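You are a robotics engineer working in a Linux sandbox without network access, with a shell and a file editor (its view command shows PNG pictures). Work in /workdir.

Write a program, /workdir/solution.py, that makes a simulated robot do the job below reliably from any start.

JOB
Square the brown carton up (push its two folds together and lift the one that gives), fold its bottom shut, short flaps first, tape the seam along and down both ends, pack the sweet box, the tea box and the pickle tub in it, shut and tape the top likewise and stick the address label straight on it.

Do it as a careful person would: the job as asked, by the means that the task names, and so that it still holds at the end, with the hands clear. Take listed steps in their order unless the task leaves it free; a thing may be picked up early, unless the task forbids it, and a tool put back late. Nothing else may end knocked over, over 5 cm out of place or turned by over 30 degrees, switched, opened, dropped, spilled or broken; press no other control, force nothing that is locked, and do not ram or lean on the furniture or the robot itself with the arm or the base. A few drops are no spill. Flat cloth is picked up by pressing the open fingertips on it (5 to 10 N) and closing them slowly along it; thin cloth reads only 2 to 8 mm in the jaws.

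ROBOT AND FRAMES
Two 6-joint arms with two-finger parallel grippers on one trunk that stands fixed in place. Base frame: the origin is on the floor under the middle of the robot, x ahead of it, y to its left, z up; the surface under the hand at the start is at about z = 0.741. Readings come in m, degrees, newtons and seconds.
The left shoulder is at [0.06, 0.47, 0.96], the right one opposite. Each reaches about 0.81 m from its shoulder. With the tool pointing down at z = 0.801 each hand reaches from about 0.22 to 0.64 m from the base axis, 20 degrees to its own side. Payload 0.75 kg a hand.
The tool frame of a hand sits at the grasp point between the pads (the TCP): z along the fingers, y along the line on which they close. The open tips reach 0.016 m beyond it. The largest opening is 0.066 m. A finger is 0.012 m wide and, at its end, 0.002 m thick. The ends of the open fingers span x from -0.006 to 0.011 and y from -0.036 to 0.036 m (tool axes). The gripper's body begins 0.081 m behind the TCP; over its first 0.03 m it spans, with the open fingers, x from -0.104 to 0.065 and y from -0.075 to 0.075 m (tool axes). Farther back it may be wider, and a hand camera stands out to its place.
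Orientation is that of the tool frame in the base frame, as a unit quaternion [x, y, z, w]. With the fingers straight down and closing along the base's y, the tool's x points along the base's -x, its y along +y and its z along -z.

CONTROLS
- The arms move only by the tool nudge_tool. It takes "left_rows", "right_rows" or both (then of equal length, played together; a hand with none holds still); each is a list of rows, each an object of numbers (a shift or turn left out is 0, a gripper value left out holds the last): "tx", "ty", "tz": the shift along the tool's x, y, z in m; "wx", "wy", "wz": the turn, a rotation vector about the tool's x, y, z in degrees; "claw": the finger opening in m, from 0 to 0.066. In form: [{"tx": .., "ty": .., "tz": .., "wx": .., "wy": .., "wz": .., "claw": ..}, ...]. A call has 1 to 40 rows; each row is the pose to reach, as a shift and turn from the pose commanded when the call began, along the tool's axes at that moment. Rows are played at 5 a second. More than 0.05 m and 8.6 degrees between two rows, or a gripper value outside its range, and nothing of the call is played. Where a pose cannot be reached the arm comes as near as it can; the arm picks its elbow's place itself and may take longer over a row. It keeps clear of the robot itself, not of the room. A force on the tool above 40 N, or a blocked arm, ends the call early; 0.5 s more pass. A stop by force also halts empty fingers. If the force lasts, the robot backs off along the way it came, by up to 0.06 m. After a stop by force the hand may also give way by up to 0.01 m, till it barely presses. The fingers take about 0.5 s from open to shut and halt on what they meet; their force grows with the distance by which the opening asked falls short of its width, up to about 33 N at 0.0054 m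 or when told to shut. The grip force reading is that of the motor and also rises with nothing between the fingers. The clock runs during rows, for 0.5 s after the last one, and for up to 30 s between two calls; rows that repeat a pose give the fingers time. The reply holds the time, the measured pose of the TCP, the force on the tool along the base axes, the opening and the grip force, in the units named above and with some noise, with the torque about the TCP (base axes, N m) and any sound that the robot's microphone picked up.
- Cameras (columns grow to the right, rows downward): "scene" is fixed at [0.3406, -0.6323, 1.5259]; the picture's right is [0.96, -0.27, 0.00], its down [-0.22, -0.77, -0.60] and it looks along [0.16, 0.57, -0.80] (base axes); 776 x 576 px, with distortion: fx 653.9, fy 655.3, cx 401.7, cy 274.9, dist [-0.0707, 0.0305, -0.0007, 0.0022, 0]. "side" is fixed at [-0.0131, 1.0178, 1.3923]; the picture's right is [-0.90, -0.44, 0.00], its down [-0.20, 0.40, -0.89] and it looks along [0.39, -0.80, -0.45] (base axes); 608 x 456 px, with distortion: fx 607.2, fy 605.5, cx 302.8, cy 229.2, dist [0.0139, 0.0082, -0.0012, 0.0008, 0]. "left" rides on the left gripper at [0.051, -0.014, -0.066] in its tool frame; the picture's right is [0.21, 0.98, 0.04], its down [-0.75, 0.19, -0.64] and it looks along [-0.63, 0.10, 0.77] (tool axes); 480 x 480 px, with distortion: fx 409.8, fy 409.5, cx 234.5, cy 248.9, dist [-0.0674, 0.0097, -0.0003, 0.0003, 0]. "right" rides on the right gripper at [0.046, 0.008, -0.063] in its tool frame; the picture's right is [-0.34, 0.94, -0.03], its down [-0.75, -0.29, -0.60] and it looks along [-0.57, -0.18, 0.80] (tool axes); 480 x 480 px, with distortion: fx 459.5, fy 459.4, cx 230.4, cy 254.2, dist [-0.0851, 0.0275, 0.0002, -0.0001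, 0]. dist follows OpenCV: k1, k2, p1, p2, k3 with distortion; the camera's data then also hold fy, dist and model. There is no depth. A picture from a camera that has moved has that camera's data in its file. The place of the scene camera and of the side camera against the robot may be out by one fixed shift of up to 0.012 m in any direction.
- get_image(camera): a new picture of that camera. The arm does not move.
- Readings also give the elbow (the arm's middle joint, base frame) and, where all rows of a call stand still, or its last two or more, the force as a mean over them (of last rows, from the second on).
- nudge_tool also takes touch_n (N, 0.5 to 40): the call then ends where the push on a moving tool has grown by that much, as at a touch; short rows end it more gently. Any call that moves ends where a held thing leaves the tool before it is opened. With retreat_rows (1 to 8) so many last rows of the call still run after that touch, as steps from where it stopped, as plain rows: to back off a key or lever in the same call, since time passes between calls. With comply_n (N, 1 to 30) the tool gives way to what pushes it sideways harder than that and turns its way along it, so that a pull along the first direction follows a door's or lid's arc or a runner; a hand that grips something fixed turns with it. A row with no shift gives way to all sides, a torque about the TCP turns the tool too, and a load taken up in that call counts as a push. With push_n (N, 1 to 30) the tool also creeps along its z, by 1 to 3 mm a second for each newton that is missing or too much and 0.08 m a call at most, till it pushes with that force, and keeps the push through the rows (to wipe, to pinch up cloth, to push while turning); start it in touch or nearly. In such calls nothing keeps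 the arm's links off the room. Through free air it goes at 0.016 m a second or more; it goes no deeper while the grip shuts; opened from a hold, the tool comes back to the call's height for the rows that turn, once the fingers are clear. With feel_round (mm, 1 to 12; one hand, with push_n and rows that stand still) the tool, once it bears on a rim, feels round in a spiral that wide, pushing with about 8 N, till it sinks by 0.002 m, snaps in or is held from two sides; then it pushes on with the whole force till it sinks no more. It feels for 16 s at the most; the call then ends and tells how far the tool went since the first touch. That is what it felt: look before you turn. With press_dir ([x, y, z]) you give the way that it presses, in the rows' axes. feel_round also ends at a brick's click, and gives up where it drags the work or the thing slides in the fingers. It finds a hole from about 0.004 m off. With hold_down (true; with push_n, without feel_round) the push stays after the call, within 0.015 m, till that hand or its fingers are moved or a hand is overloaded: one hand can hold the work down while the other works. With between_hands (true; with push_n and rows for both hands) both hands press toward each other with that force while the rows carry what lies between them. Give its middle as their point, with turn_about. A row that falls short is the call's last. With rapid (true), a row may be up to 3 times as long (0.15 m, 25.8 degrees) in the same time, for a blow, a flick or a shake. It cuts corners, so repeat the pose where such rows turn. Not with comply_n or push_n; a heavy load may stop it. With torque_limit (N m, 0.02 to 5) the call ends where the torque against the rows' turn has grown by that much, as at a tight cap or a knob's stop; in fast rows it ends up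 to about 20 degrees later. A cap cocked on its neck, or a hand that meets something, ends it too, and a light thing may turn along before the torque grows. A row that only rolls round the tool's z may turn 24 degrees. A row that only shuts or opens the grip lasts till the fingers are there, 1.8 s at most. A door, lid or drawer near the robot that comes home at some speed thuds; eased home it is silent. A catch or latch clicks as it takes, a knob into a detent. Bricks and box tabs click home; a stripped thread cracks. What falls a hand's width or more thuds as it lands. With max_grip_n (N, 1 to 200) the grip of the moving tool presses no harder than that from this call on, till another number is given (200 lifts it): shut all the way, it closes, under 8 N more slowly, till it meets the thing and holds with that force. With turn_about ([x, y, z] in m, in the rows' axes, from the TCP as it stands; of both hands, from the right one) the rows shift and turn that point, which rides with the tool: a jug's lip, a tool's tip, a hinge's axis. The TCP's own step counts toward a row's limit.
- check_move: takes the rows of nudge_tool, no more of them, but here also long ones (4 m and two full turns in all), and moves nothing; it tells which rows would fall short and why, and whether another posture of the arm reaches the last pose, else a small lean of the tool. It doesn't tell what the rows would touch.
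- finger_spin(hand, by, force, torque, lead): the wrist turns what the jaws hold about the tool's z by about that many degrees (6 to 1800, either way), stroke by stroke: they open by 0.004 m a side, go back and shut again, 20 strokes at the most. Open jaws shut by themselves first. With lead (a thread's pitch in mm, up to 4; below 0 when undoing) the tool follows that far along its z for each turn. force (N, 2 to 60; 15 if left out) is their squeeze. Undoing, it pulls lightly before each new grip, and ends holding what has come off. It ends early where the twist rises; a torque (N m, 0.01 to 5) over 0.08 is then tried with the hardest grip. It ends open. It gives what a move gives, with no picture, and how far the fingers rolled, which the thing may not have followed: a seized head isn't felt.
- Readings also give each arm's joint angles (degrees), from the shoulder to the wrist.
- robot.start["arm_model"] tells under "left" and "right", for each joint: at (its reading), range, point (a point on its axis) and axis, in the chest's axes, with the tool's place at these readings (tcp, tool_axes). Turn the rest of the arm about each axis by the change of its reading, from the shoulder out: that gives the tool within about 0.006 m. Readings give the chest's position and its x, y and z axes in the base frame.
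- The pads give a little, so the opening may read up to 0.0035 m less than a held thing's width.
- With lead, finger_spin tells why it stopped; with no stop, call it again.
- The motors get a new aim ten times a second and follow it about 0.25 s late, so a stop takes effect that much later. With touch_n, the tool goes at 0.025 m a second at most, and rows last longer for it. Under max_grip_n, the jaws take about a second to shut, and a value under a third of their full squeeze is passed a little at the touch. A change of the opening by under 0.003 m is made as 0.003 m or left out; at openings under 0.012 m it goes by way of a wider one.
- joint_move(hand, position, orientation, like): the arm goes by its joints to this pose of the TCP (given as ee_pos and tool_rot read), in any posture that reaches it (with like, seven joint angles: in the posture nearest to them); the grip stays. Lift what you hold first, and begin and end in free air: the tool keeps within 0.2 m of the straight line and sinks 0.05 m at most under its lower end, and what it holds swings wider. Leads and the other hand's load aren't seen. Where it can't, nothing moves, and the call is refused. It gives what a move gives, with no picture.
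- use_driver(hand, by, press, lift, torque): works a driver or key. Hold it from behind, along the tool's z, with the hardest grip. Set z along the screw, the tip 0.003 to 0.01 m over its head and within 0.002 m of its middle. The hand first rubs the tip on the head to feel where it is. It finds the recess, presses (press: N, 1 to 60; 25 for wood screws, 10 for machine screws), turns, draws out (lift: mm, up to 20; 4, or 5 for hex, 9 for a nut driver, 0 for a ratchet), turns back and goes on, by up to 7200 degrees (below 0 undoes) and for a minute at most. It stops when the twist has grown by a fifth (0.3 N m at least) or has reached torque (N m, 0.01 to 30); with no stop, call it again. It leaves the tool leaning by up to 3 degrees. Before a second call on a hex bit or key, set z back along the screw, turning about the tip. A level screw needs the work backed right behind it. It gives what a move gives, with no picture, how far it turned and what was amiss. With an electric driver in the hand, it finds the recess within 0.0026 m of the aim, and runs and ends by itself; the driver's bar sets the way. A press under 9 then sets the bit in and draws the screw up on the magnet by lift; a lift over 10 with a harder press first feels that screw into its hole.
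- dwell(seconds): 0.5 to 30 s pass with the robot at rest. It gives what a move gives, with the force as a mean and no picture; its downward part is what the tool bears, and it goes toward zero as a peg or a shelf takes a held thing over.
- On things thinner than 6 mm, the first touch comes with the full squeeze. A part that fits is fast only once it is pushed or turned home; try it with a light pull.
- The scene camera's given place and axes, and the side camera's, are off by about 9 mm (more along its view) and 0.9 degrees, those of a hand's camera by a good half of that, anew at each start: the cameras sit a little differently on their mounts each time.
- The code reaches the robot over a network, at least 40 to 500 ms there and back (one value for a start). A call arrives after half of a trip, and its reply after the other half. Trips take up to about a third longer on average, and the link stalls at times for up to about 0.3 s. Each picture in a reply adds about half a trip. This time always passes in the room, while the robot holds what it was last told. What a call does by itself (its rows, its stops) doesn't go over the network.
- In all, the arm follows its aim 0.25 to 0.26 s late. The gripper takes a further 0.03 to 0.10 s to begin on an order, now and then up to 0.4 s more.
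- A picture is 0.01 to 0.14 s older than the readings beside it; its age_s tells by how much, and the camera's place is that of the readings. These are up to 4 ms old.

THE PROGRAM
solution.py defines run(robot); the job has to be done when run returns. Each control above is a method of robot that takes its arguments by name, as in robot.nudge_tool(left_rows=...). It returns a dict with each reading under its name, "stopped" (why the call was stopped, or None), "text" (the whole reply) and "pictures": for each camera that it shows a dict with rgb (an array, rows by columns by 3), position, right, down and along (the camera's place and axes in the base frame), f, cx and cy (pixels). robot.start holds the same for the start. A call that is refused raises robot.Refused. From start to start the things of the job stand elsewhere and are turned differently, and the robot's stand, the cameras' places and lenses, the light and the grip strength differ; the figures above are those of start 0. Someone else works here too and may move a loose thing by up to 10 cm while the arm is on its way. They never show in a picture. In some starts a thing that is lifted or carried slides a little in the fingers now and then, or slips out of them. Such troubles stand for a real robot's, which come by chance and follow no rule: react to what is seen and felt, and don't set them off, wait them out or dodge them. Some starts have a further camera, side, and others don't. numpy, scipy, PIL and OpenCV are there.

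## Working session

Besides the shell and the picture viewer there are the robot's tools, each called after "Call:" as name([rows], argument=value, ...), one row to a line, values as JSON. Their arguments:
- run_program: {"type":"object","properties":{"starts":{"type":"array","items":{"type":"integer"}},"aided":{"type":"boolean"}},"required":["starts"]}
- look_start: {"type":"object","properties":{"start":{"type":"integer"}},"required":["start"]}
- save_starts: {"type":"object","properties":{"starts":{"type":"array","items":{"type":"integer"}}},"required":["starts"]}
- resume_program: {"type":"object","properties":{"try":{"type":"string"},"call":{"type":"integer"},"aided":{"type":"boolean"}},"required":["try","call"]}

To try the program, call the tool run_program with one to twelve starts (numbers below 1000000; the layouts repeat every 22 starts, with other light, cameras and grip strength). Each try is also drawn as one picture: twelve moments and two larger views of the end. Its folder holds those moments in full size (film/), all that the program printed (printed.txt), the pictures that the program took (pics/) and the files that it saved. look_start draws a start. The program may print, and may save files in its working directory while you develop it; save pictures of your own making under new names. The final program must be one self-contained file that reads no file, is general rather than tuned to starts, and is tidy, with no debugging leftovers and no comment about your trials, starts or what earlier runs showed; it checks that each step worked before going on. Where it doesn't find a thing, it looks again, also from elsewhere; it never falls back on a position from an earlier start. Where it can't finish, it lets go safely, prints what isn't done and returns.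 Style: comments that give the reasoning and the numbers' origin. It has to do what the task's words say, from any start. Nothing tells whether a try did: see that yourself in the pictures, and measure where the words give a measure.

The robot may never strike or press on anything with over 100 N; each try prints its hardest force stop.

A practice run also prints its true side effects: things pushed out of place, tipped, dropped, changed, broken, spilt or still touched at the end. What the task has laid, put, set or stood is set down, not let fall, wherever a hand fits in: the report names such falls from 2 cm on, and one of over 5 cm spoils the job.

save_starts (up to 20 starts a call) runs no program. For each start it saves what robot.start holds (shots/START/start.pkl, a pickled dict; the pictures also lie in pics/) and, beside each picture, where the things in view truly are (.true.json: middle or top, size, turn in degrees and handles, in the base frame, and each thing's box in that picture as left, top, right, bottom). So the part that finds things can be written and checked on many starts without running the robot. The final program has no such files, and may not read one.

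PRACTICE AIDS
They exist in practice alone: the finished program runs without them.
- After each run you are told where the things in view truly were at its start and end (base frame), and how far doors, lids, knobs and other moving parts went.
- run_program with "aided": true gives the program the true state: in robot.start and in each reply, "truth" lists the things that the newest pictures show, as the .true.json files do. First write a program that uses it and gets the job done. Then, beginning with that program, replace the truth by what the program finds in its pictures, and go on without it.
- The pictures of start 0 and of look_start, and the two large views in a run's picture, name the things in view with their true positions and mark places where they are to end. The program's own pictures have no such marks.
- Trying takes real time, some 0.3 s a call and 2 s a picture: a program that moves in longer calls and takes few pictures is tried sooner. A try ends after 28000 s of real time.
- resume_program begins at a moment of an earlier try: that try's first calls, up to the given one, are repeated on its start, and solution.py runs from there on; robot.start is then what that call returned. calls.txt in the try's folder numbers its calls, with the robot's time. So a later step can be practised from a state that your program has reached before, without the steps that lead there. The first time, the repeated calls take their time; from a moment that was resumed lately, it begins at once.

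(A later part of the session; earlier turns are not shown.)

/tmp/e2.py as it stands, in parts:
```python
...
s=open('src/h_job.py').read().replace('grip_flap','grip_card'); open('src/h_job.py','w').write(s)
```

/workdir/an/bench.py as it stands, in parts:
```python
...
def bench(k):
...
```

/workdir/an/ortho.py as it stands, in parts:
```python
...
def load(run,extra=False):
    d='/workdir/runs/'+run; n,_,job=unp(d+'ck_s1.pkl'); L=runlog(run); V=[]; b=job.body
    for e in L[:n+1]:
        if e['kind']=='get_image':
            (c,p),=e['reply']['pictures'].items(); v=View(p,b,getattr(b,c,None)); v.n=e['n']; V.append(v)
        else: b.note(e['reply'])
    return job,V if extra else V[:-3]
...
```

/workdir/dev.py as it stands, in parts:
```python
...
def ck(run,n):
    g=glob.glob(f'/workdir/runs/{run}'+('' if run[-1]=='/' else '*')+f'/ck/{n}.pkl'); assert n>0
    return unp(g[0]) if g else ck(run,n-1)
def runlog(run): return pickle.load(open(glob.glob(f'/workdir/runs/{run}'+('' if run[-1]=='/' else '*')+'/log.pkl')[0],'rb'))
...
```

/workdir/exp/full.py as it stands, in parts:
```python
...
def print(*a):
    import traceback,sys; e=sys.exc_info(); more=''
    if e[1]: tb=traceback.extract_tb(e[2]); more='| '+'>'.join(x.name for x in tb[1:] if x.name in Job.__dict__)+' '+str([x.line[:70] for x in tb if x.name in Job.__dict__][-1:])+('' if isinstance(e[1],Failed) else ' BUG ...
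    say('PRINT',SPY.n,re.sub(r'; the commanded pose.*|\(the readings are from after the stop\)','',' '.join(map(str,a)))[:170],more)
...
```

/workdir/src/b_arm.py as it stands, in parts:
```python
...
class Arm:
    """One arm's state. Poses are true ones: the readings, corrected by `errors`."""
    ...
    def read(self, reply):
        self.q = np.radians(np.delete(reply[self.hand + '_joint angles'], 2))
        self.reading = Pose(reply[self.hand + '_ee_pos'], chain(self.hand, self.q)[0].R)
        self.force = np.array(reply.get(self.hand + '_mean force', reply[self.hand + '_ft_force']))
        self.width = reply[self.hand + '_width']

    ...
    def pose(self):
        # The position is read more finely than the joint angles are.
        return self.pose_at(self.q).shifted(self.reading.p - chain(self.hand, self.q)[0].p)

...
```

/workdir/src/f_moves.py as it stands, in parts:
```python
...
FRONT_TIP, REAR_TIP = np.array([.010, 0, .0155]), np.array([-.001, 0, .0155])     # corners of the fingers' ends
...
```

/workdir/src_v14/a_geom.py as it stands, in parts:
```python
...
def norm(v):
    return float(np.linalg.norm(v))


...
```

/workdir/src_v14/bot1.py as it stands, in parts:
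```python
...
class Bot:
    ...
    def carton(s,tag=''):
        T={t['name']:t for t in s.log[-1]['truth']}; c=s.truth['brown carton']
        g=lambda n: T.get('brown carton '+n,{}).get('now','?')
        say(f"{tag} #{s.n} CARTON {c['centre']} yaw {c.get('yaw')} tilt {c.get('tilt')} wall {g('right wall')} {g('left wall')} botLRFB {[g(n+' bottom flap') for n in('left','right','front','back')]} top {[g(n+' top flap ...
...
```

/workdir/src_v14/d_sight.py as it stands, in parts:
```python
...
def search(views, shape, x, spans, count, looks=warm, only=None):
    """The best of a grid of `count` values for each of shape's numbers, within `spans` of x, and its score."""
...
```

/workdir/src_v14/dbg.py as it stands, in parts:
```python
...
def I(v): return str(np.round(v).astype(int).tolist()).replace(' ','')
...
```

```bash
cd /workdir; cat > an/gq.py <<'E'
from dev import *
for d in sorted(glob.glob('runs/'+sys.argv[1])):
    L=[e for e in pickle.load(open(d+'/log.pkl','rb')) if e['kind']=='joint_move' and e['kw']['hand']=='right' or e['kind']=='nudge_tool' and 'right_rows' in e['kw']]
    held=lambda e:.019<e['reply']['right_width']<.0245 and e['reply']['right_grip_force']>10
    def Q(e):
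        A=Arm('right'); A.read(e['reply']); return A.q.copy()
    segs=[];cur=[]
    for a,b in zip(L,L[1:]):
        if b['kind']=='joint_move' and held(a): cur=cur or [a]; cur.append(b)
        elif cur: segs.append(cur); cur=[]
    print(d[5:],' | '.join(f"{I(np.degrees(Q(s[0])))}>{I(np.degrees(Q(s[-1])))} n{len(s)-1} {s[-1]['reply']['time']-s[1]['reply']['time']+1.5:.0f}s" for s in segs[:2]))
E
./py an/gq.py '0[87][07]*' | cut -c1-200; grep -n "def taping" -B8 -A14 src/f_moves.py | cut -d- -f2- | cut -c1-200
```

```text
070_start11 [-68,11,151,96,44,20]>[19,35,56,45,72,-49] n2 3s | [98,20,81,-54,68,32]>[-69,12,151,96,45,20] n3 7s
070_start24 
070_start26 
070_start29 [-49,15,142,104,39,27]>[17,44,40,46,77,-46] n2 4s | [93,17,85,-52,63,31]>[-49,15,142,103,39,27] n4 9s
070_start31 [10,32,109,92,-33,125]>[17,38,50,33,68,-41] n6 9s | [86,28,71,-58,69,32]>[9,32,110,-88,38,-55] n3 5s
070_start34 [-30,48,76,50,76,56]>[11,42,43,42,75,-42] n2 3s | [86,22,77,-55,66,32]>[-30,48,76,49,76,56] n3 6s
070_start35 [-21,18,139,125,29,24]>[15,42,43,39,72,-42] n2 3s | [88,26,74,-58,65,31]>[-21,17,139,126,29,23] n4 8s
070_start5 [-21,22,130,96,37,42]>[17,42,44,40,71,-36] n2 3s | [90,30,66,-55,68,33]>[-21,21,130,95,37,42] n4 8s
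077_start38 [-10,31,112,-63,-20,-137]>[32,20,58,16,61,-38] n4 6s | [95,23,79,-60,63,35]>[-10,31,112,-63,-20,-137] n5 7s
077_start56 [-30,48,74,49,77,56]>[27,21,57,18,64,-34] n2 3s | [88,28,70,-54,69,32]>[-31,48,74,48,78,56] n2 4s
077_start68 [-32,40,90,58,58,55]>[27,14,66,21,64,-50] n2 4s | [98,12,92,-60,63,33]>[-32,39,92,58,57,54] n2 4s
077_start73 [-48,15,142,104,38,29]>[28,15,63,26,64,-41] n2 3s | [96,17,83,-52,65,33]>[-48,15,143,104,39,28] n8 14s
077_start74 
077_start75 [9,32,109,92,-32,124]>[25,27,49,16,69,-36] n6 10s | [86,25,77,-58,66,34]>[9,32,109,-88,38,-56] n2 4s
077_start76 [-19,54,62,-122,-63,-101]>[21,26,48,24,71,-35] n5 8s | [84,21,80,-53,64,35]>[-19,53,62,58,66,80] n3 6s
077_start77 [-69,12,152,96,44,19]>[27,20,55,28,70,-51] n2 3s | [97,6,100,-56,58,33]>[-69,12,152,96,45,19] n4 9s
077_start86 [-60,17,146,89,44,24]>[26,6,80,15,57,-38] n3 4s | [96,20,84,-62,70,42]>[-60,16,146,89,44,24] n4 8s
077_start87 [-45,14,148,87,48,23]>[29,21,56,23,66,-39] n2 3s | [92,22,79,-53,66,33]>[-45,14,148,86,48,24] n4 8s
080_start47 [-23,10,151,117,38,22]>[28,22,54,20,67,-37] n2 3s | [91,22,78,-55,65,33]>[-23,10,151,118,38,22] n5 10s
080_start48 [-27,42,88,59,57,67]>[24,21,56,17,67,-34] n3 4s | [86,23,77,-58,67,35]>[-27,41,88,58,57,67] n3 6s
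080_start49 [-20,21,131,97,36,43]>[29,24,53,19,66,-35] n2 4s | [93,21,81,-57,63,38]>[-21,21,131,97,36,42] n4 7s
080_start52 [-18,10,155,-113,38,-19]>[35,18,61,21,63,-40] n2 4s | [101,17,86,-57,62,36]>[-18,10,156,-112,38,-19] n3 6s
080_start53 [9,33,108,93,-32,123]>[26,23,56,14,66,-32] n4 6s | [86,31,66,-58,71,32]>[9,33,108,-87,37,-57] n2 5s
080_start55 [-70,12,152,95,45,19]>[27,18,58,28,69,-50] n2 3s | [98,7,98,-56,60,34]>[-70,11,152,95,45,19] n4 8s
080_start57 [-21,18,139,126,28,24]>[26,22,56,16,63,-37] n3 5s | [88,27,71,-57,66,30]>[-20,17,139,127,28,24] n4 11s
080_start59 [-31,15,147,108,39,25]>[30,20,59,20,63,-36] n2 3s | [94,22,82,-58,62,38]>[-31,15,147,108,40,25] n4 9s
080_start64 [-60,16,146,89,44,24]>[30,3,84,12,54,-32] n2 2s | [98,26,76,-61,74,42]>[-61,16,146,89,44,24] n4 8s
080_start65 [-51,13,149,80,50,23]>[28,22,56,23,66,-39] n2 4s | [92,20,81,-53,65,34]>[-51,13,148,80,50,22] n4 8s
080_start68 [-33,39,92,60,56,55]>[27,13,67,21,63,-49] n2 3s | [98,14,90,-59,64,32]>[-33,38,93,60,55,55] n4 7s
080_start74 [-16,10,154,-104,40,-21]>[36,16,63,21,62,-39] n2 3s | [102,18,85,-56,63,36]>[-16,10,154,-104,40,-21] n4 8s
def rolling(lid, x, z, slope):
    """The hand's pose with the roller at (x, z) over the seam. At slope 0 the gun points along the seam, at 90 down."""
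    R = axes_zx(-lid.R[:, 1], lid.R @ [cosd(slope), 0, -sind(slope)])
    # The tape sticks only within 15 mm of the seam. Till it has run on the lid for a while, the gun hangs so in the jaws
    # that the roller is 9 mm too far left; and under the push on the far wall, the soft wrist swings it 6 mm farther.
    return Pose(lid @ [x, np.interp(x, [-.07, .03, END, WALL], [-.002, -.009, -.009, -.015]), z] - R @ ROLLER, R) @ GUN_HOLD


309:def taping(lid, gun):
    """`far` and `near` are the gun's slopes low on the end walls. On the near one, the blade cuts from about 30 degrees on."""
    options = [((108 - far) * 4e-4 + near * 1.5e-3, [rolling(lid, *at) for at in (
        (WALL + .016, HOVER[1] + .005, 84), (WALL + .02, -TAIL - .006, far), (WALL, -TAIL, far), (WALL, 0, far), (WALL, ROOF + .012, 90), (END, ROOF, 85), (.04, ROOF, 85),
        (-.078, ROOF, 60), (-END, ROOF, 38), (-WALL, 0, near - 5), (-WALL, -.038, near), (-WALL, -.038, 55), (-WALL - .03, -.035, 55))], far, near)
        for far in (108, 100, 94) for near in (19, 22, 25)]
    return Move('right', .022, options, CARD, load=gun.boxes(GUN_HOLD.inv()))


def spanning(lid):
    """A finger on each long flap. They come from so high that they also shut flaps that have sprung up again."""
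    return pressing_lid(lid, 'left', -.075, 0, .048, (58, 52), (90, 80), (180,), .07)


def steadying(lid):
```

```bash
cd /workdir; cat > an/lab.py <<'E'
from dev import *
for d in sorted(glob.glob('runs/'+sys.argv[1])):
    L=pickle.load(open(d+'/log.pkl','rb')); last={}; out=[]
    for e in L:
        for t in e['reply'].get('truth') or []:
            if t['name'] in sys.argv[2:]:
                p=np.array(t['centre']); n0,p0=last.get(t['name'],(0,p))
                if norm(p-p0)>.003: out.append(f"{t['name'][:5]} {n0}-{e['n']} {I(p*1e3)}"); p0=p
                last[t['name']]=e['n'],p0
    print(d[5:],*out[:6])
E
./py an/lab.py '080_start[57][24]' 'address label' 'label feeder' leaflet; grep "^== CK\|^bottom" runs/080_start74/log.txt runs/080_start52/log.txt | cut -d: -f2 | tr '\n' ' '; ./py -c "
from dev import *
L={e['n']:e for e in runlog('080_start74/')}
print(L[178]['reply']['text'][:600]); print(len(L[178]['kw']['left_rows']))"
```

```text
080_start52 addre 380-381 [503,45,818] addre 381-382 [504,49,801] addre 399-400 [504,42,804] addre 423-424 [503,40,802] addre 433-434 [504,43,802] addre 434-435 [503,40,802]
080_start74 addre 300-301 [508,41,830] addre 301-302 [510,45,801] addre 317-318 [506,45,802] addre 319-320 [502,42,806] addre 321-322 [500,39,802] addre 322-323 [496,36,802]
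== CK s0 #0 t=0.0 == CK s1 #90 t=119.8 bottom [340,-40,-18] bend [380,-40,-65] flat [360,-160,-87] fill [360,40,-10] top [320,-160,-55] == CK s2 #113 t=150.2 == CK s3 #172 t=264.5 == CK s4 #231 t=362.5 == CK s5 #295 t=476.0 == CK s6 #303 t=493.4 == CK s7 #361 t=596.9 == CK s8 #420 t=711.2 == CK s9 #443 t=760.6 == CK s10 #467 t=800.7 == CK s11 #500 t=858.1 == CK s12 #534 t=904.3 == CK s13 #556 t=937.8 == CK s0 #0 t=0.0 == CK s1 #63 t=86.5 bottom [340,-40,-18] bend [360,-60,-65] flat [360,-160,-87] fill [360,40,-10] top [320,-160,-55] == CK s2 #81 t=109.3 == CK s3 #144 t=220.4 == CK s4 #303 t=464.8 == CK s5 #374 t=583.0 == CK s6 #383 t=601.4 == CK s7 #440 t=700.0 == CK s8 #498 t=810.5 == CK s9 #524 t=860.2 == CK s10 #548 t=899.3 time: 277.5
left_ee_pos: [0.2747, -0.13, 0.7597]
left_tool_rot: [0.969, 0.198, 0.012, 0.147]
left_ft_force: [-3.1, 5.6, 13.8]
left_wrist_torque: [-0.17, -0.1, 0.03]
left_width: 0.0
left_grip_force: 24.6
left_joint angles: [70.0, 62.8, 0.0, 45.3, 1.3, 55.1, -87.6]
left_elbow: [0.161, 0.194, 1.044]
left hand out of reach, approached as far as the arm can: row 6 (row 6: the arm would meet the robot's body; short by 0.005 m and 0.0 degrees)
right_ee_pos: [0.3834, -0.4913, 0.7701]
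right_tool_rot: [-0.67, 0.734, -0.078, 0.072]
right_ft_force: [-0.7, 1.7, 20.3]
right_wrist_torque: [0.07, -0.08, 0.06]
7
```

```bash
cd /workdir; ./py an/calls.py 080_start74/ 295 303 label | cut -c1-160; grep -n "def carrying" -A16 src/f_moves.py | cut -d- -f2- | cut -c1-200; grep -n "    def note" -A50 src/b_arm.py | cut -d- -f2- | cut -c1-200; grep -h -o "short by [0-9.]* m and [0-9.]* degrees" runs/0[6-8]*/log.txt | sort | uniq -c | sort -rn | head -12
```

```text
295 g scene C[299,-45,868] y-98 t90 w87 [52,0,0,0] label[539,-70,817] y-96 t0  
296 j l0 [316,451,1148] F[0,-2,-3] w66 C[299,-45,868] y-98 t90 w87 [52,0,0,0] label[539,-70,817] y-96 t0  
297 n r4 [281,-185,1100] F[5,5,3] w30 C[299,-45,868] y-98 t90 w87 [52,0,0,0] label[539,-70,817] y-96 t0  
298 j r0 [303,-51,1006] F[-4,-8,-3] w30 C[299,-45,868] y-98 t90 w87 [52,0,0,0] label[539,-70,817] y-96 t0  
299 n r4 [304,-50,962] F[1,1,2] w30 C[299,-45,868] y-98 t90 w87 [52,0,0,0] label[539,-70,817] y-96 t0  
300 n r4 [304,-50,961] F[-1,-2,1] w2 C[299,-45,868] y-98 t90 w87 [52,0,0,0] label[539,-70,817] y-96 t0  
301 n r17 [323,-112,971] F[4,3,11] w2 C[329,-110,880] y-18 t89 w89 [52,0,0,0] label[508,41,830] y-72 t23  
302 n r4 [323,-111,971] F[1,2,1] w30 C[333,-110,868] y-17 t90 w86 [52,0,-1,0] label[510,45,801] y-70 t21  
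303 n r3 [320,-116,1003] F[-1,0,-4] w30 C[333,-110,868] y-17 t90 w86 [52,0,-1,0] label[510,45,801] y-70 t21  
134:def carrying(carton, goal, hand, walls, lift):
    """A hand takes the open carton by the upright flap of one of these walls and sets it down as `goal`."""
    options = []
    for (k, wall), roll, slant in itertools.product(enumerate(walls), (90, -90), (0, 20, -20, 35, -35)):
        flap = carton.flap(wall, carton.upper)
        take = Pose(flap @ [0, .058, 0], pointing(flap.R[:, 2], 90, roll) @ rot(EY, slant))
        leave = goal.pose @ carton.pose.inv() @ take
        options.append((k * .004 + abs(slant) * 2e-4,
                        [lifted(take, .045), take, lifted(take, lift), lifted(leave, lift), leave, lifted(leave, .045)]))
    return Move(hand, .03, options, CARD)


# ------------------------------------------------------------------------ folding flaps
# A flap is named by `side`, the unit vector from the lid's middle to its wall, in the lid's axes.

DOWN = 90.                  # a shut flap's angle
FOLD = np.linspace(0, DOWN, 10)
119:    def note(self, reply):
        """Take in a reply. Gives why the call fell short, if it did."""
        self.reply = reply
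        self.heard += str(reply.get('heard') or '')
        stop = str(reply.get('stopped') or ''.join(key for key in reply if 'out of reach' in key))
        for arm in self.arms:
            arm.read(reply)
            if stop:
                arm.take_stock()
        for arm in self.arms:
            if arm.width < arm.grasp - .012 or arm.holding and f'({arm.hand} hand): the held thing left' in stop:
                name = arm.holding.name
                arm.carry(False)
                raise Missed(f'the {name} slipped out of the hand')
        return stop

    def other(self, arm):
        return self.right if arm is self.left else self.left

    def solids(self, arm=None, without=(), extra=()):
        """What stands in the room; for an arm, the other arm as well."""
        boxes = TRUNK + [b for name, bs in self.things.items() if name not in without for b in bs] + list(extra)
        return Solids(boxes + (self.other(arm).boxes() if arm else []))

    def play(self, rows, claws, ease=1., **options):
        """Play one pose a row for each arm in `rows`."""
        first, count = 0, len(next(iter(rows.values())))
        while first < count:
            angles = {arm: [arm.solve(pose.shifted(arm.trim), arm.flipped)
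                            for pose in poses[first:first + 40]] for arm, poses in rows.items()}
            if any(q is None or (q < JOINT_LOW).any() or (q > JOINT_HIGH).any() for path in angles.values() for q in path):
                raise OutOfReach('an arm does not reach')
            call = {}
            for arm, path in angles.items():
                start = arm.order.inv()
                steps = [start @ arm.order_for(q, ease) for q in path]
                arm.order, arm.aim = arm.order @ steps[-1], rows[arm][first + len(path) - 1]
                call[arm.hand + '_rows'] = [
                    dict(zip(ROW_KEYS, [*s.p.tolist(), *np.degrees(to_vec(s.R)).tolist()])) for s in steps]
                if claws.get(arm) is not None:
                    for row, claw in zip(call[arm.hand + '_rows'], np.broadcast_to(claws[arm], count)[first:]):
                        row['claw'] = float(claw)
            stop = self.note(self.robot.nudge_tool(**call, **options))
            # Card that slides off both fingers is reported as lost even if the hand only pushed it.
            if slid := re.search(r'in row (\d+) .* the held thing left', stop):
                first += int(slid[1])
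                self.move_both({arm: [poses[first - 1]] for arm, poses in rows.items()}, rest=0)
            elif stop:
                raise Stopped(f'a move was stopped: {stop}')
            else:
                first += 40
      3 short by 0.005 m and 0.0 degrees
      2 short by 0.0 m and 3.0 degrees
      1 short by 0.019 m and 0.0 degrees
      1 short by 0.004 m and 1.0 degrees
      1 short by 0.0 m and 4.0 degrees
```

```bash
cd /workdir; sed -n '/-- spreading/,/^PRINT 561/p' runs/080_start74/log.txt | cut -c1-170; ./py an/calls.py 080_start74/ 484 500 top sweet | grep -v " [dg] " | cut -c1-150;  sed -n '/-- opening/,/^== CK s4/p' runs/080_start52/log.txt | cut -c1-130; ./py an/calls.py 080_start52/ 180 196 both | grep -v " [dg] " | cut -c1-150
```

```text
-- spreading its top flaps
track #460 v3 0s share 0.20 | ERR [-5,-74,0] 1.8 true corner 88 tilt 0 flaps [-13,-48]
track #467 v3 4s share 0.43 moved [8,72,1] -1 corner 90 flaps [-41,-47] | ERR [4,-2,0] 1.2 true corner 88 tilt 0 flaps [-13,-48]
== CK s10 #467 t=800.7
-- packing the sweet box
WHY the left arm finds no room for its move
WHY left opt0 f1 gap -0.000 to carton at 3/4 p=[556,162,775]
PRINT 467 Trouble with packing the sweet box: the left arm finds no room for its move | pack>persist>put_in>take>approach ['way, = body.begin(move())']
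track #476 v3 3s share 0.41 moved [2,3,-3] -1 corner 90 flaps [-49,-56,0,0] | ERR [5,1,-2] 0.6 true corner 88 tilt 0 flaps [-48,-13,-0,-0]
share 483 pink 0.97 33 49 
packed 500 sweet box True
== CK s11 #500 t=858.1
-- packing the tea box
confirm #504 tea box False
spot #508 tea box False
spot #512 tea box True ERR [6,0] -0
confirm #515 tea box True ERR [4,2] 0
share 518 green 0.91 32 49 
packed 534 tea box True
== CK s12 #534 t=904.3
-- packing the pickle tub
confirm #537 pickle tub True ERR [6,2] 3
share 540 yellow 0.51 34 49 False
packed 556 pickle tub True
== CK s13 #556 t=937.8
-- setting it in place
PRINT 561 Trouble with setting it in place: the carton is not in the jaws | set_in_place>grip_card ["raise Failed('the carton is not in the jaws')"]
484 n l2 [551,170,795] F[-13,5,2] w66 C[352,42,794] y170 t90 w88 [0,0,-48,-13] sweet[546,173,759] y113 t0  
485 n l4 [553,169,762] F[2,-2,2] w66 C[352,42,794] y170 t90 w88 [0,0,-48,-13] sweet[546,173,759] y113 t0  
486 n l2 [552,169,761] F[-2,0,2] w66 C[352,42,794] y170 t90 w88 [0,0,-48,-13] sweet[546,173,759] y113 t0  
487 n l4 [551,170,759] F[0,0,1] w56 C[352,42,794] y170 t90 w88 [0,0,-48,-13] sweet[545,173,759] y113 t0  
488 n l6 [532,216,823] F[12,-4,-3] w56 C[352,42,794] y170 t90 w88 [0,0,-48,-13] sweet[526,218,822] y113 t0  
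489 j r0 [305,-453,1145] F[2,2,4] w66 C[352,42,794] y170 t90 w88 [0,?,-48,-13] sweet[526,218,823] y113 t0  
490 j l0 [530,41,1191] F[1,-1,-4] w56 C[352,42,794] y170 t90 w88 [0,0,-48,-13] sweet[525,41,1192] y75 t67  
491 j l0 [397,120,962] F[6,-5,-2] w56 C[352,42,794] y170 t90 w88 [0,0,-48,-13] sweet[391,120,961] y81 t41  
492 n l9 [411,100,833] F[-1,2,1] w56 C[352,42,794] y170 t90 w88 [0,0,-48,-13] sweet[406,100,833] y81 t41  
493 n l5 [421,89,786] F[-4,5,1] w56 C[352,42,794] y170 t90 w88 [0,?,-48,-13] sweet[417,90,785] y80 t41  
494 n l2 [424,89,787] F[-5,5,0] w56 C[352,42,794] y170 t90 w88 [0,?,-48,-13] sweet[420,90,786] y80 t41  
495 n l4 [427,87,778] F[-3,4,4] w55 C[353,42,794] y170 t90 w88 [0,?,-48,-13] sweet[422,88,778] y80 t39  
496 n l4 [427,88,776] F[-2,3,3] w66 C[352,42,794] y170 t90 w88 [0,?,-48,-13] sweet[429,87,775] y80 t23  
497 n l15 [398,120,965] F[0,0,-3] w66 C[352,42,794] y170 t90 w88 [0,0,-48,-13] sweet[425,89,766] y80 t0  
498 j l0 [362,119,986] F[-3,7,-2] w66 C[352,42,794] y170 t90 w88 [0,0,-48,-13] sweet[425,89,766] y80 t0  
-- opening the carton
TEXT 150 ["left hand out of reach, approached as far as the arm can: row 6 (row 6: the arm would meet the robot's body; short by 0
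PRINT 150 Trouble with opening the carton: a move was stopped: left hand out of reach, approached as far as the arm can | open_car
TEXT 155 ["left hand out of reach, approached as far as the arm can: row 1 (row 1: the arm would meet the robot's body; short by 0
track #168 v3 1s share 0.83 moved [-13,18,0] -2 corner 2 flaps [] | ERR [0,0,0] -0.2 true corner 2 tilt 0 flaps []
track #180 v2 0s share 0.67 moved [0,-6,0] 1 corner 2 flaps [] | ERR [2,0,0] -0.1 true corner 2 tilt 0 flaps []
track #201 v3 1s share 0.73 moved [0,2,1] -1 corner 2 flaps [] | ERR [2,0,1] -0.1 true corner 2 tilt 0 flaps []
track #221 v3 1s share 0.70 moved [0,-2,0] -1 corner 1 flaps [] | ERR [2,0,1] -0.1 true corner 2 tilt 0 flaps []
track #241 v3 1s share 0.69 moved [0,-7,-1] -2 corner 2 flaps [] | ERR [2,0,1] -0.1 true corner 2 tilt 0 flaps []
track #261 v3 1s share 0.73 moved [-1,-10,-1] 2 corner 2 flaps [] | ERR [2,0,1] -0.1 true corner 2 tilt 0 flaps []
track #273 v2 0s share 0.65 moved [-3,-7,0] 0 corner 2 flaps [] | ERR [1,0,0] -0.5 true corner 2 tilt 0 flaps []
track #294 v3 1s share 0.57 moved [1,8,21] 0 corner 18 flaps [] | ERR [2,0,0] -0.1 true corner 18 tilt 0 flaps []
PRINT 294 Trouble with opening the carton: the carton does not give | open_carton ["raise Failed('the carton does not give')"]
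track #303 v3 1s share 0.56 moved [0,0,-1] -0 corner 17 flaps [] | ERR [2,0,-1] -0.2 true corner 18 tilt 0 flaps []
== CK s4 #303 t=464.8
181 j l0 [351,-8,786] F[4,-6,-4] w0 r0 [373,-368,779] F[-5,0,2] w65 C[350,-89,743] y-86 t0 w2 [0,0,0,?]  
182 n l4 [351,-7,785] F[4,-6,-4] w66 r0 [373,-369,779] F[-5,0,1] w65 C[350,-89,743] y-86 t0 w2 [0,0,0,?]  
183 j l0 [345,23,784] F[-4,5,1] w66 r0 [373,-369,779] F[-4,0,1] w65 C[350,-89,743] y-86 t0 w2 [0,0,0,?]  
184 n l3 [345,21,753] F[-2,2,2] w66 r3 [376,-368,751] F[-2,0,3] w65 C[350,-89,743] y-86 t0 w2 [0,0,0,?]  
185 n l2 [346,20,754] F[0,-2,1] w66 r2 [376,-369,750] F[2,1,2] w65 C[350,-89,743] y-86 t0 w2 [0,0,0,?]  
186 n l5 [344,25,743] F[-4,6,19] w66 r5 [374,-370,744] F[-2,-1,20] w65 C[350,-89,743] y-86 t0 w2 [0,0,0,?]  
187 n l0 [344,25,743] F[-5,7,22] w66 r2 [372,-371,749] F[1,0,-4] w65 C[350,-89,743] y-86 t0 w2 [0,0,0,0]  
188 n l0 [344,25,743] F[-5,8,22] w66 r2 [374,-362,751] F[-1,1,-5] w65 C[350,-89,743] y-86 t0 w2 [0,0,0,?]  
189 n l0 [344,25,743] F[-4,6,22] w66 r2 [374,-355,751] F[0,-1,-2] w65 C[350,-89,743] y-86 t0 w2 [0,0,0,?]  
190 n l0 [344,25,743] F[-5,7,23] w66 r2 [375,-348,752] F[-3,-3,-1] w65 C[349,-86,743] y-85 t0 w2 [0,0,0,?]  
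191 n l0 [344,25,743] F[-5,6,21] w66 r2 [376,-345,752] F[-3,-6,2] w65 C[348,-83,744] y-86 t0 w2 [0,0,0,?]  
192 n l28 [343,23,743] F[0,2,14] w66 r28 [365,-270,872] F[-1,-1,-4] w65 C[350,-86,743] y-86 t0 w2 [0,0,0,?]  
193 n l9 [342,23,743] F[2,-5,-3] w66 r9 [370,-319,854] F[1,0,4] w65 C[350,-86,743] y-86 t0 w2 [0,0,0,?]  
194 n l4 [341,39,801] F[4,-6,-4] w66 r4 [369,-341,910] F[0,0,-3] w65 C[350,-86,743] y-86 t0 w2 [0,0,0,?]  
195 j l0 [299,-22,985] F[-2,10,-2] w66 r0 [369,-341,910] F[-1,0,-4] w65 C[350,-86,743] y-86 t0 w2 [0,0,0,0]  
```

```bash
cd /workdir; ./py an/calls.py 080_start74/ 444 453 top both | grep -v " [dg] " | cut -c1-150; grep -n "def splaying" -A12 src/f_moves.py | cut -d- -f2- | cut -c1-200; sed -n 1,75p src/f_moves.py | grep -n "GIVING" -B8 -A24 | cut -d- -f2- | cut -c1-200 | head -60;  ls runs/080_start74/p | awk -F_ '$1>440 && $1<470' | tr '\n' ' '; python3 mont.py v/a.png 3 480 runs/080_start74/p/443* runs/080_start74/p/459* runs/080_start74/p/460*
```

```text
444 j l0 [277,160,1042] F[2,-5,1] w66 r0 [305,-454,1145] F[3,1,4] w66 C[344,-33,794] y171 t90 w88 [0,0,1,-1]  
445 n l4 [276,160,1043] F[1,-4,1] w0 r0 [305,-454,1145] F[3,1,4] w66 C[344,-33,794] y171 t90 w88 [0,0,1,-1]  
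446 j l0 [368,96,948] F[-6,4,-2] w0 r0 [305,-454,1145] F[2,0,4] w66 C[344,-33,794] y171 t90 w88 [0,0,1,-1]  
447 n l0 [368,96,948] F[-6,4,-1] w0 r4 [305,-454,1145] F[1,0,1] w0 C[344,-33,794] y171 t90 w88 [0,0,1,-1]  
448 j l0 [369,96,948] F[-5,4,-2] w0 r0 [353,-12,948] F[-4,-6,-1] w0 C[344,-33,794] y171 t90 w88 [0,0,1,-1]  
449 n l3 [371,93,903] F[0,-1,4] w0 r3 [354,-10,903] F[1,2,5] w0 C[344,-33,794] y171 t90 w88 [0,0,-1,-1]  
450 n l24 [378,181,849] F[1,-1,3] w0 r24 [337,-97,845] F[1,2,2] w0 C[351,20,861] y170 t119 w88 [0,0,-48,-13]  
451 n l10 [379,182,936] F[0,0,-4] w0 r10 [337,-99,932] F[0,0,-4] w0 C[352,42,794] y170 t90 w88 [0,0,-48,-13]  
452 n l4 [379,182,937] F[1,0,-3] w66 r0 [337,-99,932] F[0,0,-4] w0 C[352,42,794] y170 t90 w88 [0,0,-48,-13]  
453 j l0 [265,162,1036] F[4,-1,2] w66 r0 [337,-99,932] F[1,0,-4] w0 C[352,42,794] y170 t90 w88 [0,0,-48,-13]  
255:def splaying(lid, hand):
    """Shut fingers hook a long flap outward."""
    side, options = EY * SIDE[hand], []
    for swerve, dip, roll in itertools.product((0, 20, 40, -20), (68, 58), (0, 180)):
        R = lid.R @ pointing(rot(UP, swerve * SIDE[hand]) @ -side, dip, roll)
        way = [with_tip(on_flap(lid, side, f, .058) - .006 * lid.R @ (cosd(f) * side + sind(f) * UP), R) for f in SPLAY]
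        options.append((abs(swerve) * 1e-4 + roll * 1e-5 - dip * 5e-4, [lifted(way[0], .05), *way]))
    return Move(hand, 0., options, CARD)


def pressing_lid(lid, hand, x, y, opening, dips, swerves=(0, 20, 40, -20), rolls=(0, 180), above=.035):
    """Both fingertips on the shut lid; with no swerve, from the hand's own side."""
    presses = [(abs(swerve - swerves[0]) * 1e-4 + roll * 2e-5 + k * .003,
    along, options = unit(level(flat.pose.R[:, 0])), []
    for dip, swerve, (roll, tip) in itertools.product((68, 60, 54), (0, 25, -25), ((0, FRONT_TIP), (180, REAR_TIP))):
        R = pointing(rot(UP, swerve) @ along, dip, roll)
        stop = with_tip(flat.edge(0) - BOARD * along + .001 * UP, R, tip + (outer_tip(R, along) - TIP) * bool(swerve))
        options.append(((68 - dip) * 5e-4 + abs(swerve) * 4e-4, [lifted(stop, .04), stop]))
    return Move('left', OPEN, options, CARD, ['table'])


53:GIVING = ((2, 16), (8, 16), (16, 15), (26, 10), (38, 6), (50, 4), (60, 4))       # the corner, and the push on the fold there


def popping(flat):
    """The right fingertips push the right fold toward the left one and take it up in its arc."""
    along = unit(level(flat.pose.R[:, 0]))
 BOARD * along for corner, _ in GIVING]
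    options = []
    for dip, roll, tip in ((76, 0, FRONT_TIP), (68, 0, FRONT_TIP), (82, 0, FRONT_TIP), (73, 180, REAR_TIP), (62, 180, REAR_TIP)):
        way = [with_tip(fold, pointing(-along, dip, roll), tip) for fold in [folds[0] + .022 * along, *folds]]
        options.append((abs(dip - 76) * 4e-4 + roll * 2e-5, [lifted(way[0], .03), *way], tip))
    return Move('right', OPEN, options, CARD, ['table'])


GIVEN = 9.              # from this corner on, the carton has given
OPENED = 18.            # the corner to which it then springs back as a rule
SQUARISH = 58.          # from this corner on, a short flap goes in between the long ones
CREASED = 14.           # and leaning in by so much, it keeps the tube square
OVERBENT = 168.         # aimed at this corner, the soft arms bend the tube to about 135 degrees; it springs back to 75


def bent(spot, corner):
    """The standing tube with that corner, its diagonal from fold to fold kept along the spot's x."""
442_right.png 443_scene.png 455_left.png 459_right.png 460_scene.png 463_left.png 466_right.png 467_scene.png 
```

View /workdir/v/a.png

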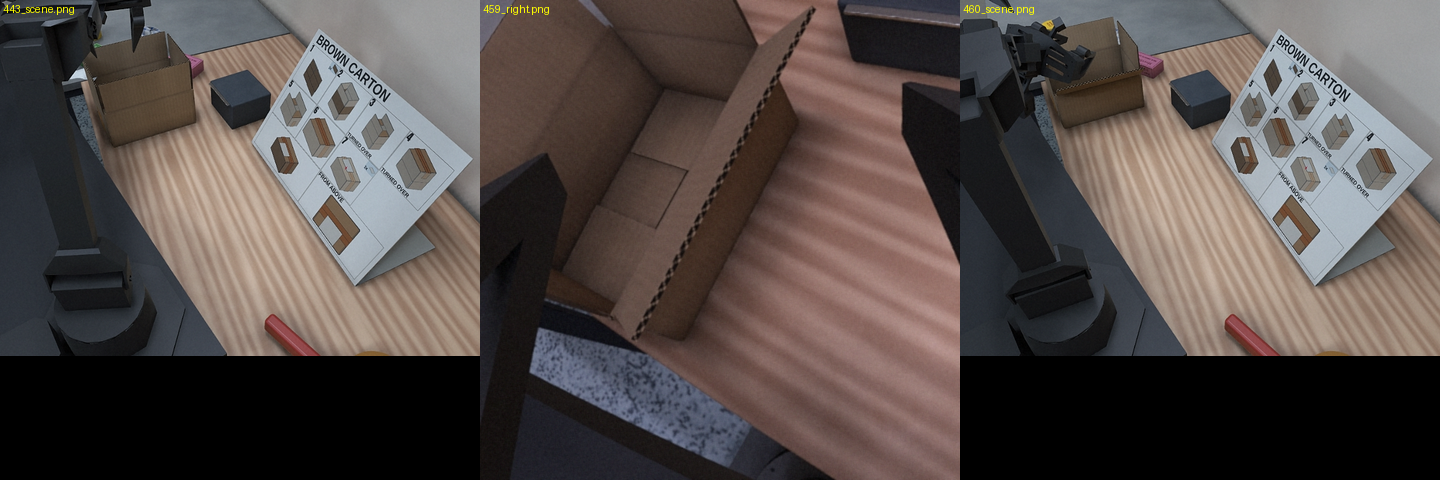

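```bash
cd /workdir; ./py an/calls.py 080_start74/ 449 451 label | cut -c60-200; cat > an/sq.py <<'E'
from dev import *
for d in sorted(glob.glob('runs/'+sys.argv[1])):
    txt=open(d+'/log.txt').read(); m=[re.search(f'CK s{k} #(\\d+)',txt) for k in(3,4)]
    if not all(m): continue
    L=[e for e in pickle.load(open(d+'/log.pkl','rb')) if int(m[0][1])<e['n']<=int(m[1][1]) and e['kind']=='nudge_tool']; out=[]
    for i,(a,b) in enumerate(zip(L,L[1:])):
        if 'left_rows' not in a['kw'] and len(b['kw'].get('left_rows',[]))>18 and len(b['kw'].get('right_rows',[]))>18 and b['reply']['left_width']>.05:
            job=ck(d[5:]+'/',a['n'])[2]; g=next(e for e in L[i::-1] if 'left_rows' in e['kw'])
            def tip(e):
                A=Arm('right'); A.errors=e['errors'][1]; A.read(e['reply']); return min((A.pose@t)[2] for t in(FRONT_TIP,REAR_TIP)),A.pose
            (z0,_),(z1,P)=tip(g),tip(a); T={t['name']:t for t in L[i+3]['reply']['truth']}; w=T.get('brown carton left wall',{}).get('now',0)
            along=job.bench.carton.pose.R[:,0]
            out.append(f"{(z0-job.bench.height)*1e3:.1f},{(z1-z0)*1e3:.1f}{'+' if w>9 else 'x'}"); s=f"dip{np.degrees(np.arcsin(-P.R[2,2])):.0f}{'R' if P.R[:,0]@along<0 else 'F'} roll{np.degrees(np.arcsin(P.R[2,1])):.0f}"
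    print(d[5:].replace('_start','/'),s,*out,end=' | ')
E
./py an/sq.py '0[78][03-7]*'; grep -n "    def creep" -A14 src/b_arm.py | cut -d- -f2-; grep -n "FRONT_TIP.*=" src/*.py | head -2
```

```text
] w0 C[344,-33,794] y171 t90 w88 [90,?,90,90] label[258,185,829] y-137 t160  
2,2] w0 C[351,20,861] y170 t119 w88 [?,90,90,90] label[264,233,795] y-144 t136  
0,-4] w0 C[352,42,794] y170 t90 w88 [90,90,?,90] label[269,263,830] y-138 t161  
070/11 dip76R roll0 0.3,8.3x 0.3,7.4x -0.0,2.0x 0.3,9.2x 0.3,6.4+ | 070/24 dip82R roll0 0.1,9.1x 0.1,10.0x -0.0,6.3+ | 070/29 dip76R roll0 -0.7,5.4+ | 070/31 dip82R roll1 1.3,7.3x 1.5,12.1x 1.5,6.8+ | 070/34 dip76R roll0 1.5,5.4+ | 070/35 dip76R roll0 -0.4,4.7+ | 070/5 dip82R roll0 0.6,7.3+ | 073/25 dip82R roll-0 0.8,8.6x 0.7,9.8+ | 073/26 dip76R roll0 1.6,5.4+ | 073/27 dip82R roll-0 0.8,7.7+ | 073/33 dip76R roll0 -1.8,6.3+ | 073/35 dip76R roll0 -0.2,6.5+ | 073/37 dip82R roll0 -1.4,7.5+ | 073/42 dip82R roll0 2.6,7.6+ | 073/46 dip83R roll0 0.3,8.7x 0.0,9.9x 0.6,5.9+ | 076/33 dip76R roll-0 -1.6,6.3+ | 076/38 dip76R roll0 -0.5,6.5+ | 076/46 dip76R roll0 0.6,6.2+ | 076/51 dip76R roll0 0.0,6.4+ | 076/56 dip82R roll-0 0.1,8.6x -0.0,11.1x -0.1,5.7+ | 077/38 dip76R roll0 -0.7,6.7+ | 077/56 dip82R roll-0 -0.3,8.2x -0.1,11.6x -0.4,6.6+ | 077/68 dip76R roll0 0.3,6.1+ | 077/73 dip76R roll0 0.4,6.3+ | 077/74 dip76R roll0 1.6,5.8+ | 077/75 dip76R roll0 -0.1,9.0x 0.1,11.4x -0.1,7.7x 0.5,5.5+ | 077/76 dip76R roll0 1.5,7.7x 1.7,8.6x 1.5,5.7+ | 077/77 dip76R roll0 -0.5,5.9+ | 077/86 dip76R roll0 1.2,6.9x 1.0,10.7x 1.2,4.9+ | 077/87 dip82R roll0 1.1,8.1+ | 080/47 dip82R roll0 1.9,7.0+ | 080/48 dip76R roll-0 2.3,7.3x 2.2,8.8x 2.1,4.4+ | 080/49 dip82R roll-0 0.9,6.8+ | 080/52 dip76R roll0 2.1,7.7x 2.1,10.3x 2.0,7.3x 1.8,11.4x 2.2,6.2+ | 080/53 dip82R roll0 1.1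,6.5+ | 080/55 dip76R roll0 -0.0,6.6+ | 080/57 dip76R roll0 0.1,8.5x -0.0,8.3x -0.0,4.6+ | 080/59 dip76R roll0 -1.7,6.5+ | 080/64 dip76R roll0 2.2,7.3+ | 080/65 dip76R roll0 0.0,7.7x -0.2,9.0x 0.0,5.6+ | 080/68 dip76R roll-0 0.2,6.3+ | 080/74 dip76R roll0 1.2,6.2+ | 196:    def creep(self, arm, goal, stages=3):
        """Go straight to the goal in stages, and before each take out what the hand lies beside its line."""
        start, way = arm.aim, unit(goal.p - arm.aim.p)
        for k in range(1, stages + 1):
            off = arm.aim.p - arm.pose.p
            arm.trim = np.clip(arm.trim + .75 * (off - way * (off @ way)), -.012, .012)
            self.move(arm, start.toward(goal, k / stages), step=.008)

    def wait(self, seconds):
        self.note(self.robot.dwell(seconds=seconds))

    def route(self, arm, goal, margin):
        """Joint angles to pass on the way to `goal`: none, or the shortest free one of many random detours."""
        solids, load, start = self.solids(arm), skin_of(arm.load), arm.q
        lever = np.array([.6, .6, .45, .2, .25, .14]) + (.1 if arm.load else 0)    # metres swept per radian
src/f_moves.py:6:FRONT_TIP, REAR_TIP = np.array([.010, 0, .0155]), np.array([-.001, 0, .0155])     # corners of the fingers' ends
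src/h_job.py:480:            body.move(left, left.pressing(left.pose, -22 * UP, FRONT_TIP), rest=3)
```

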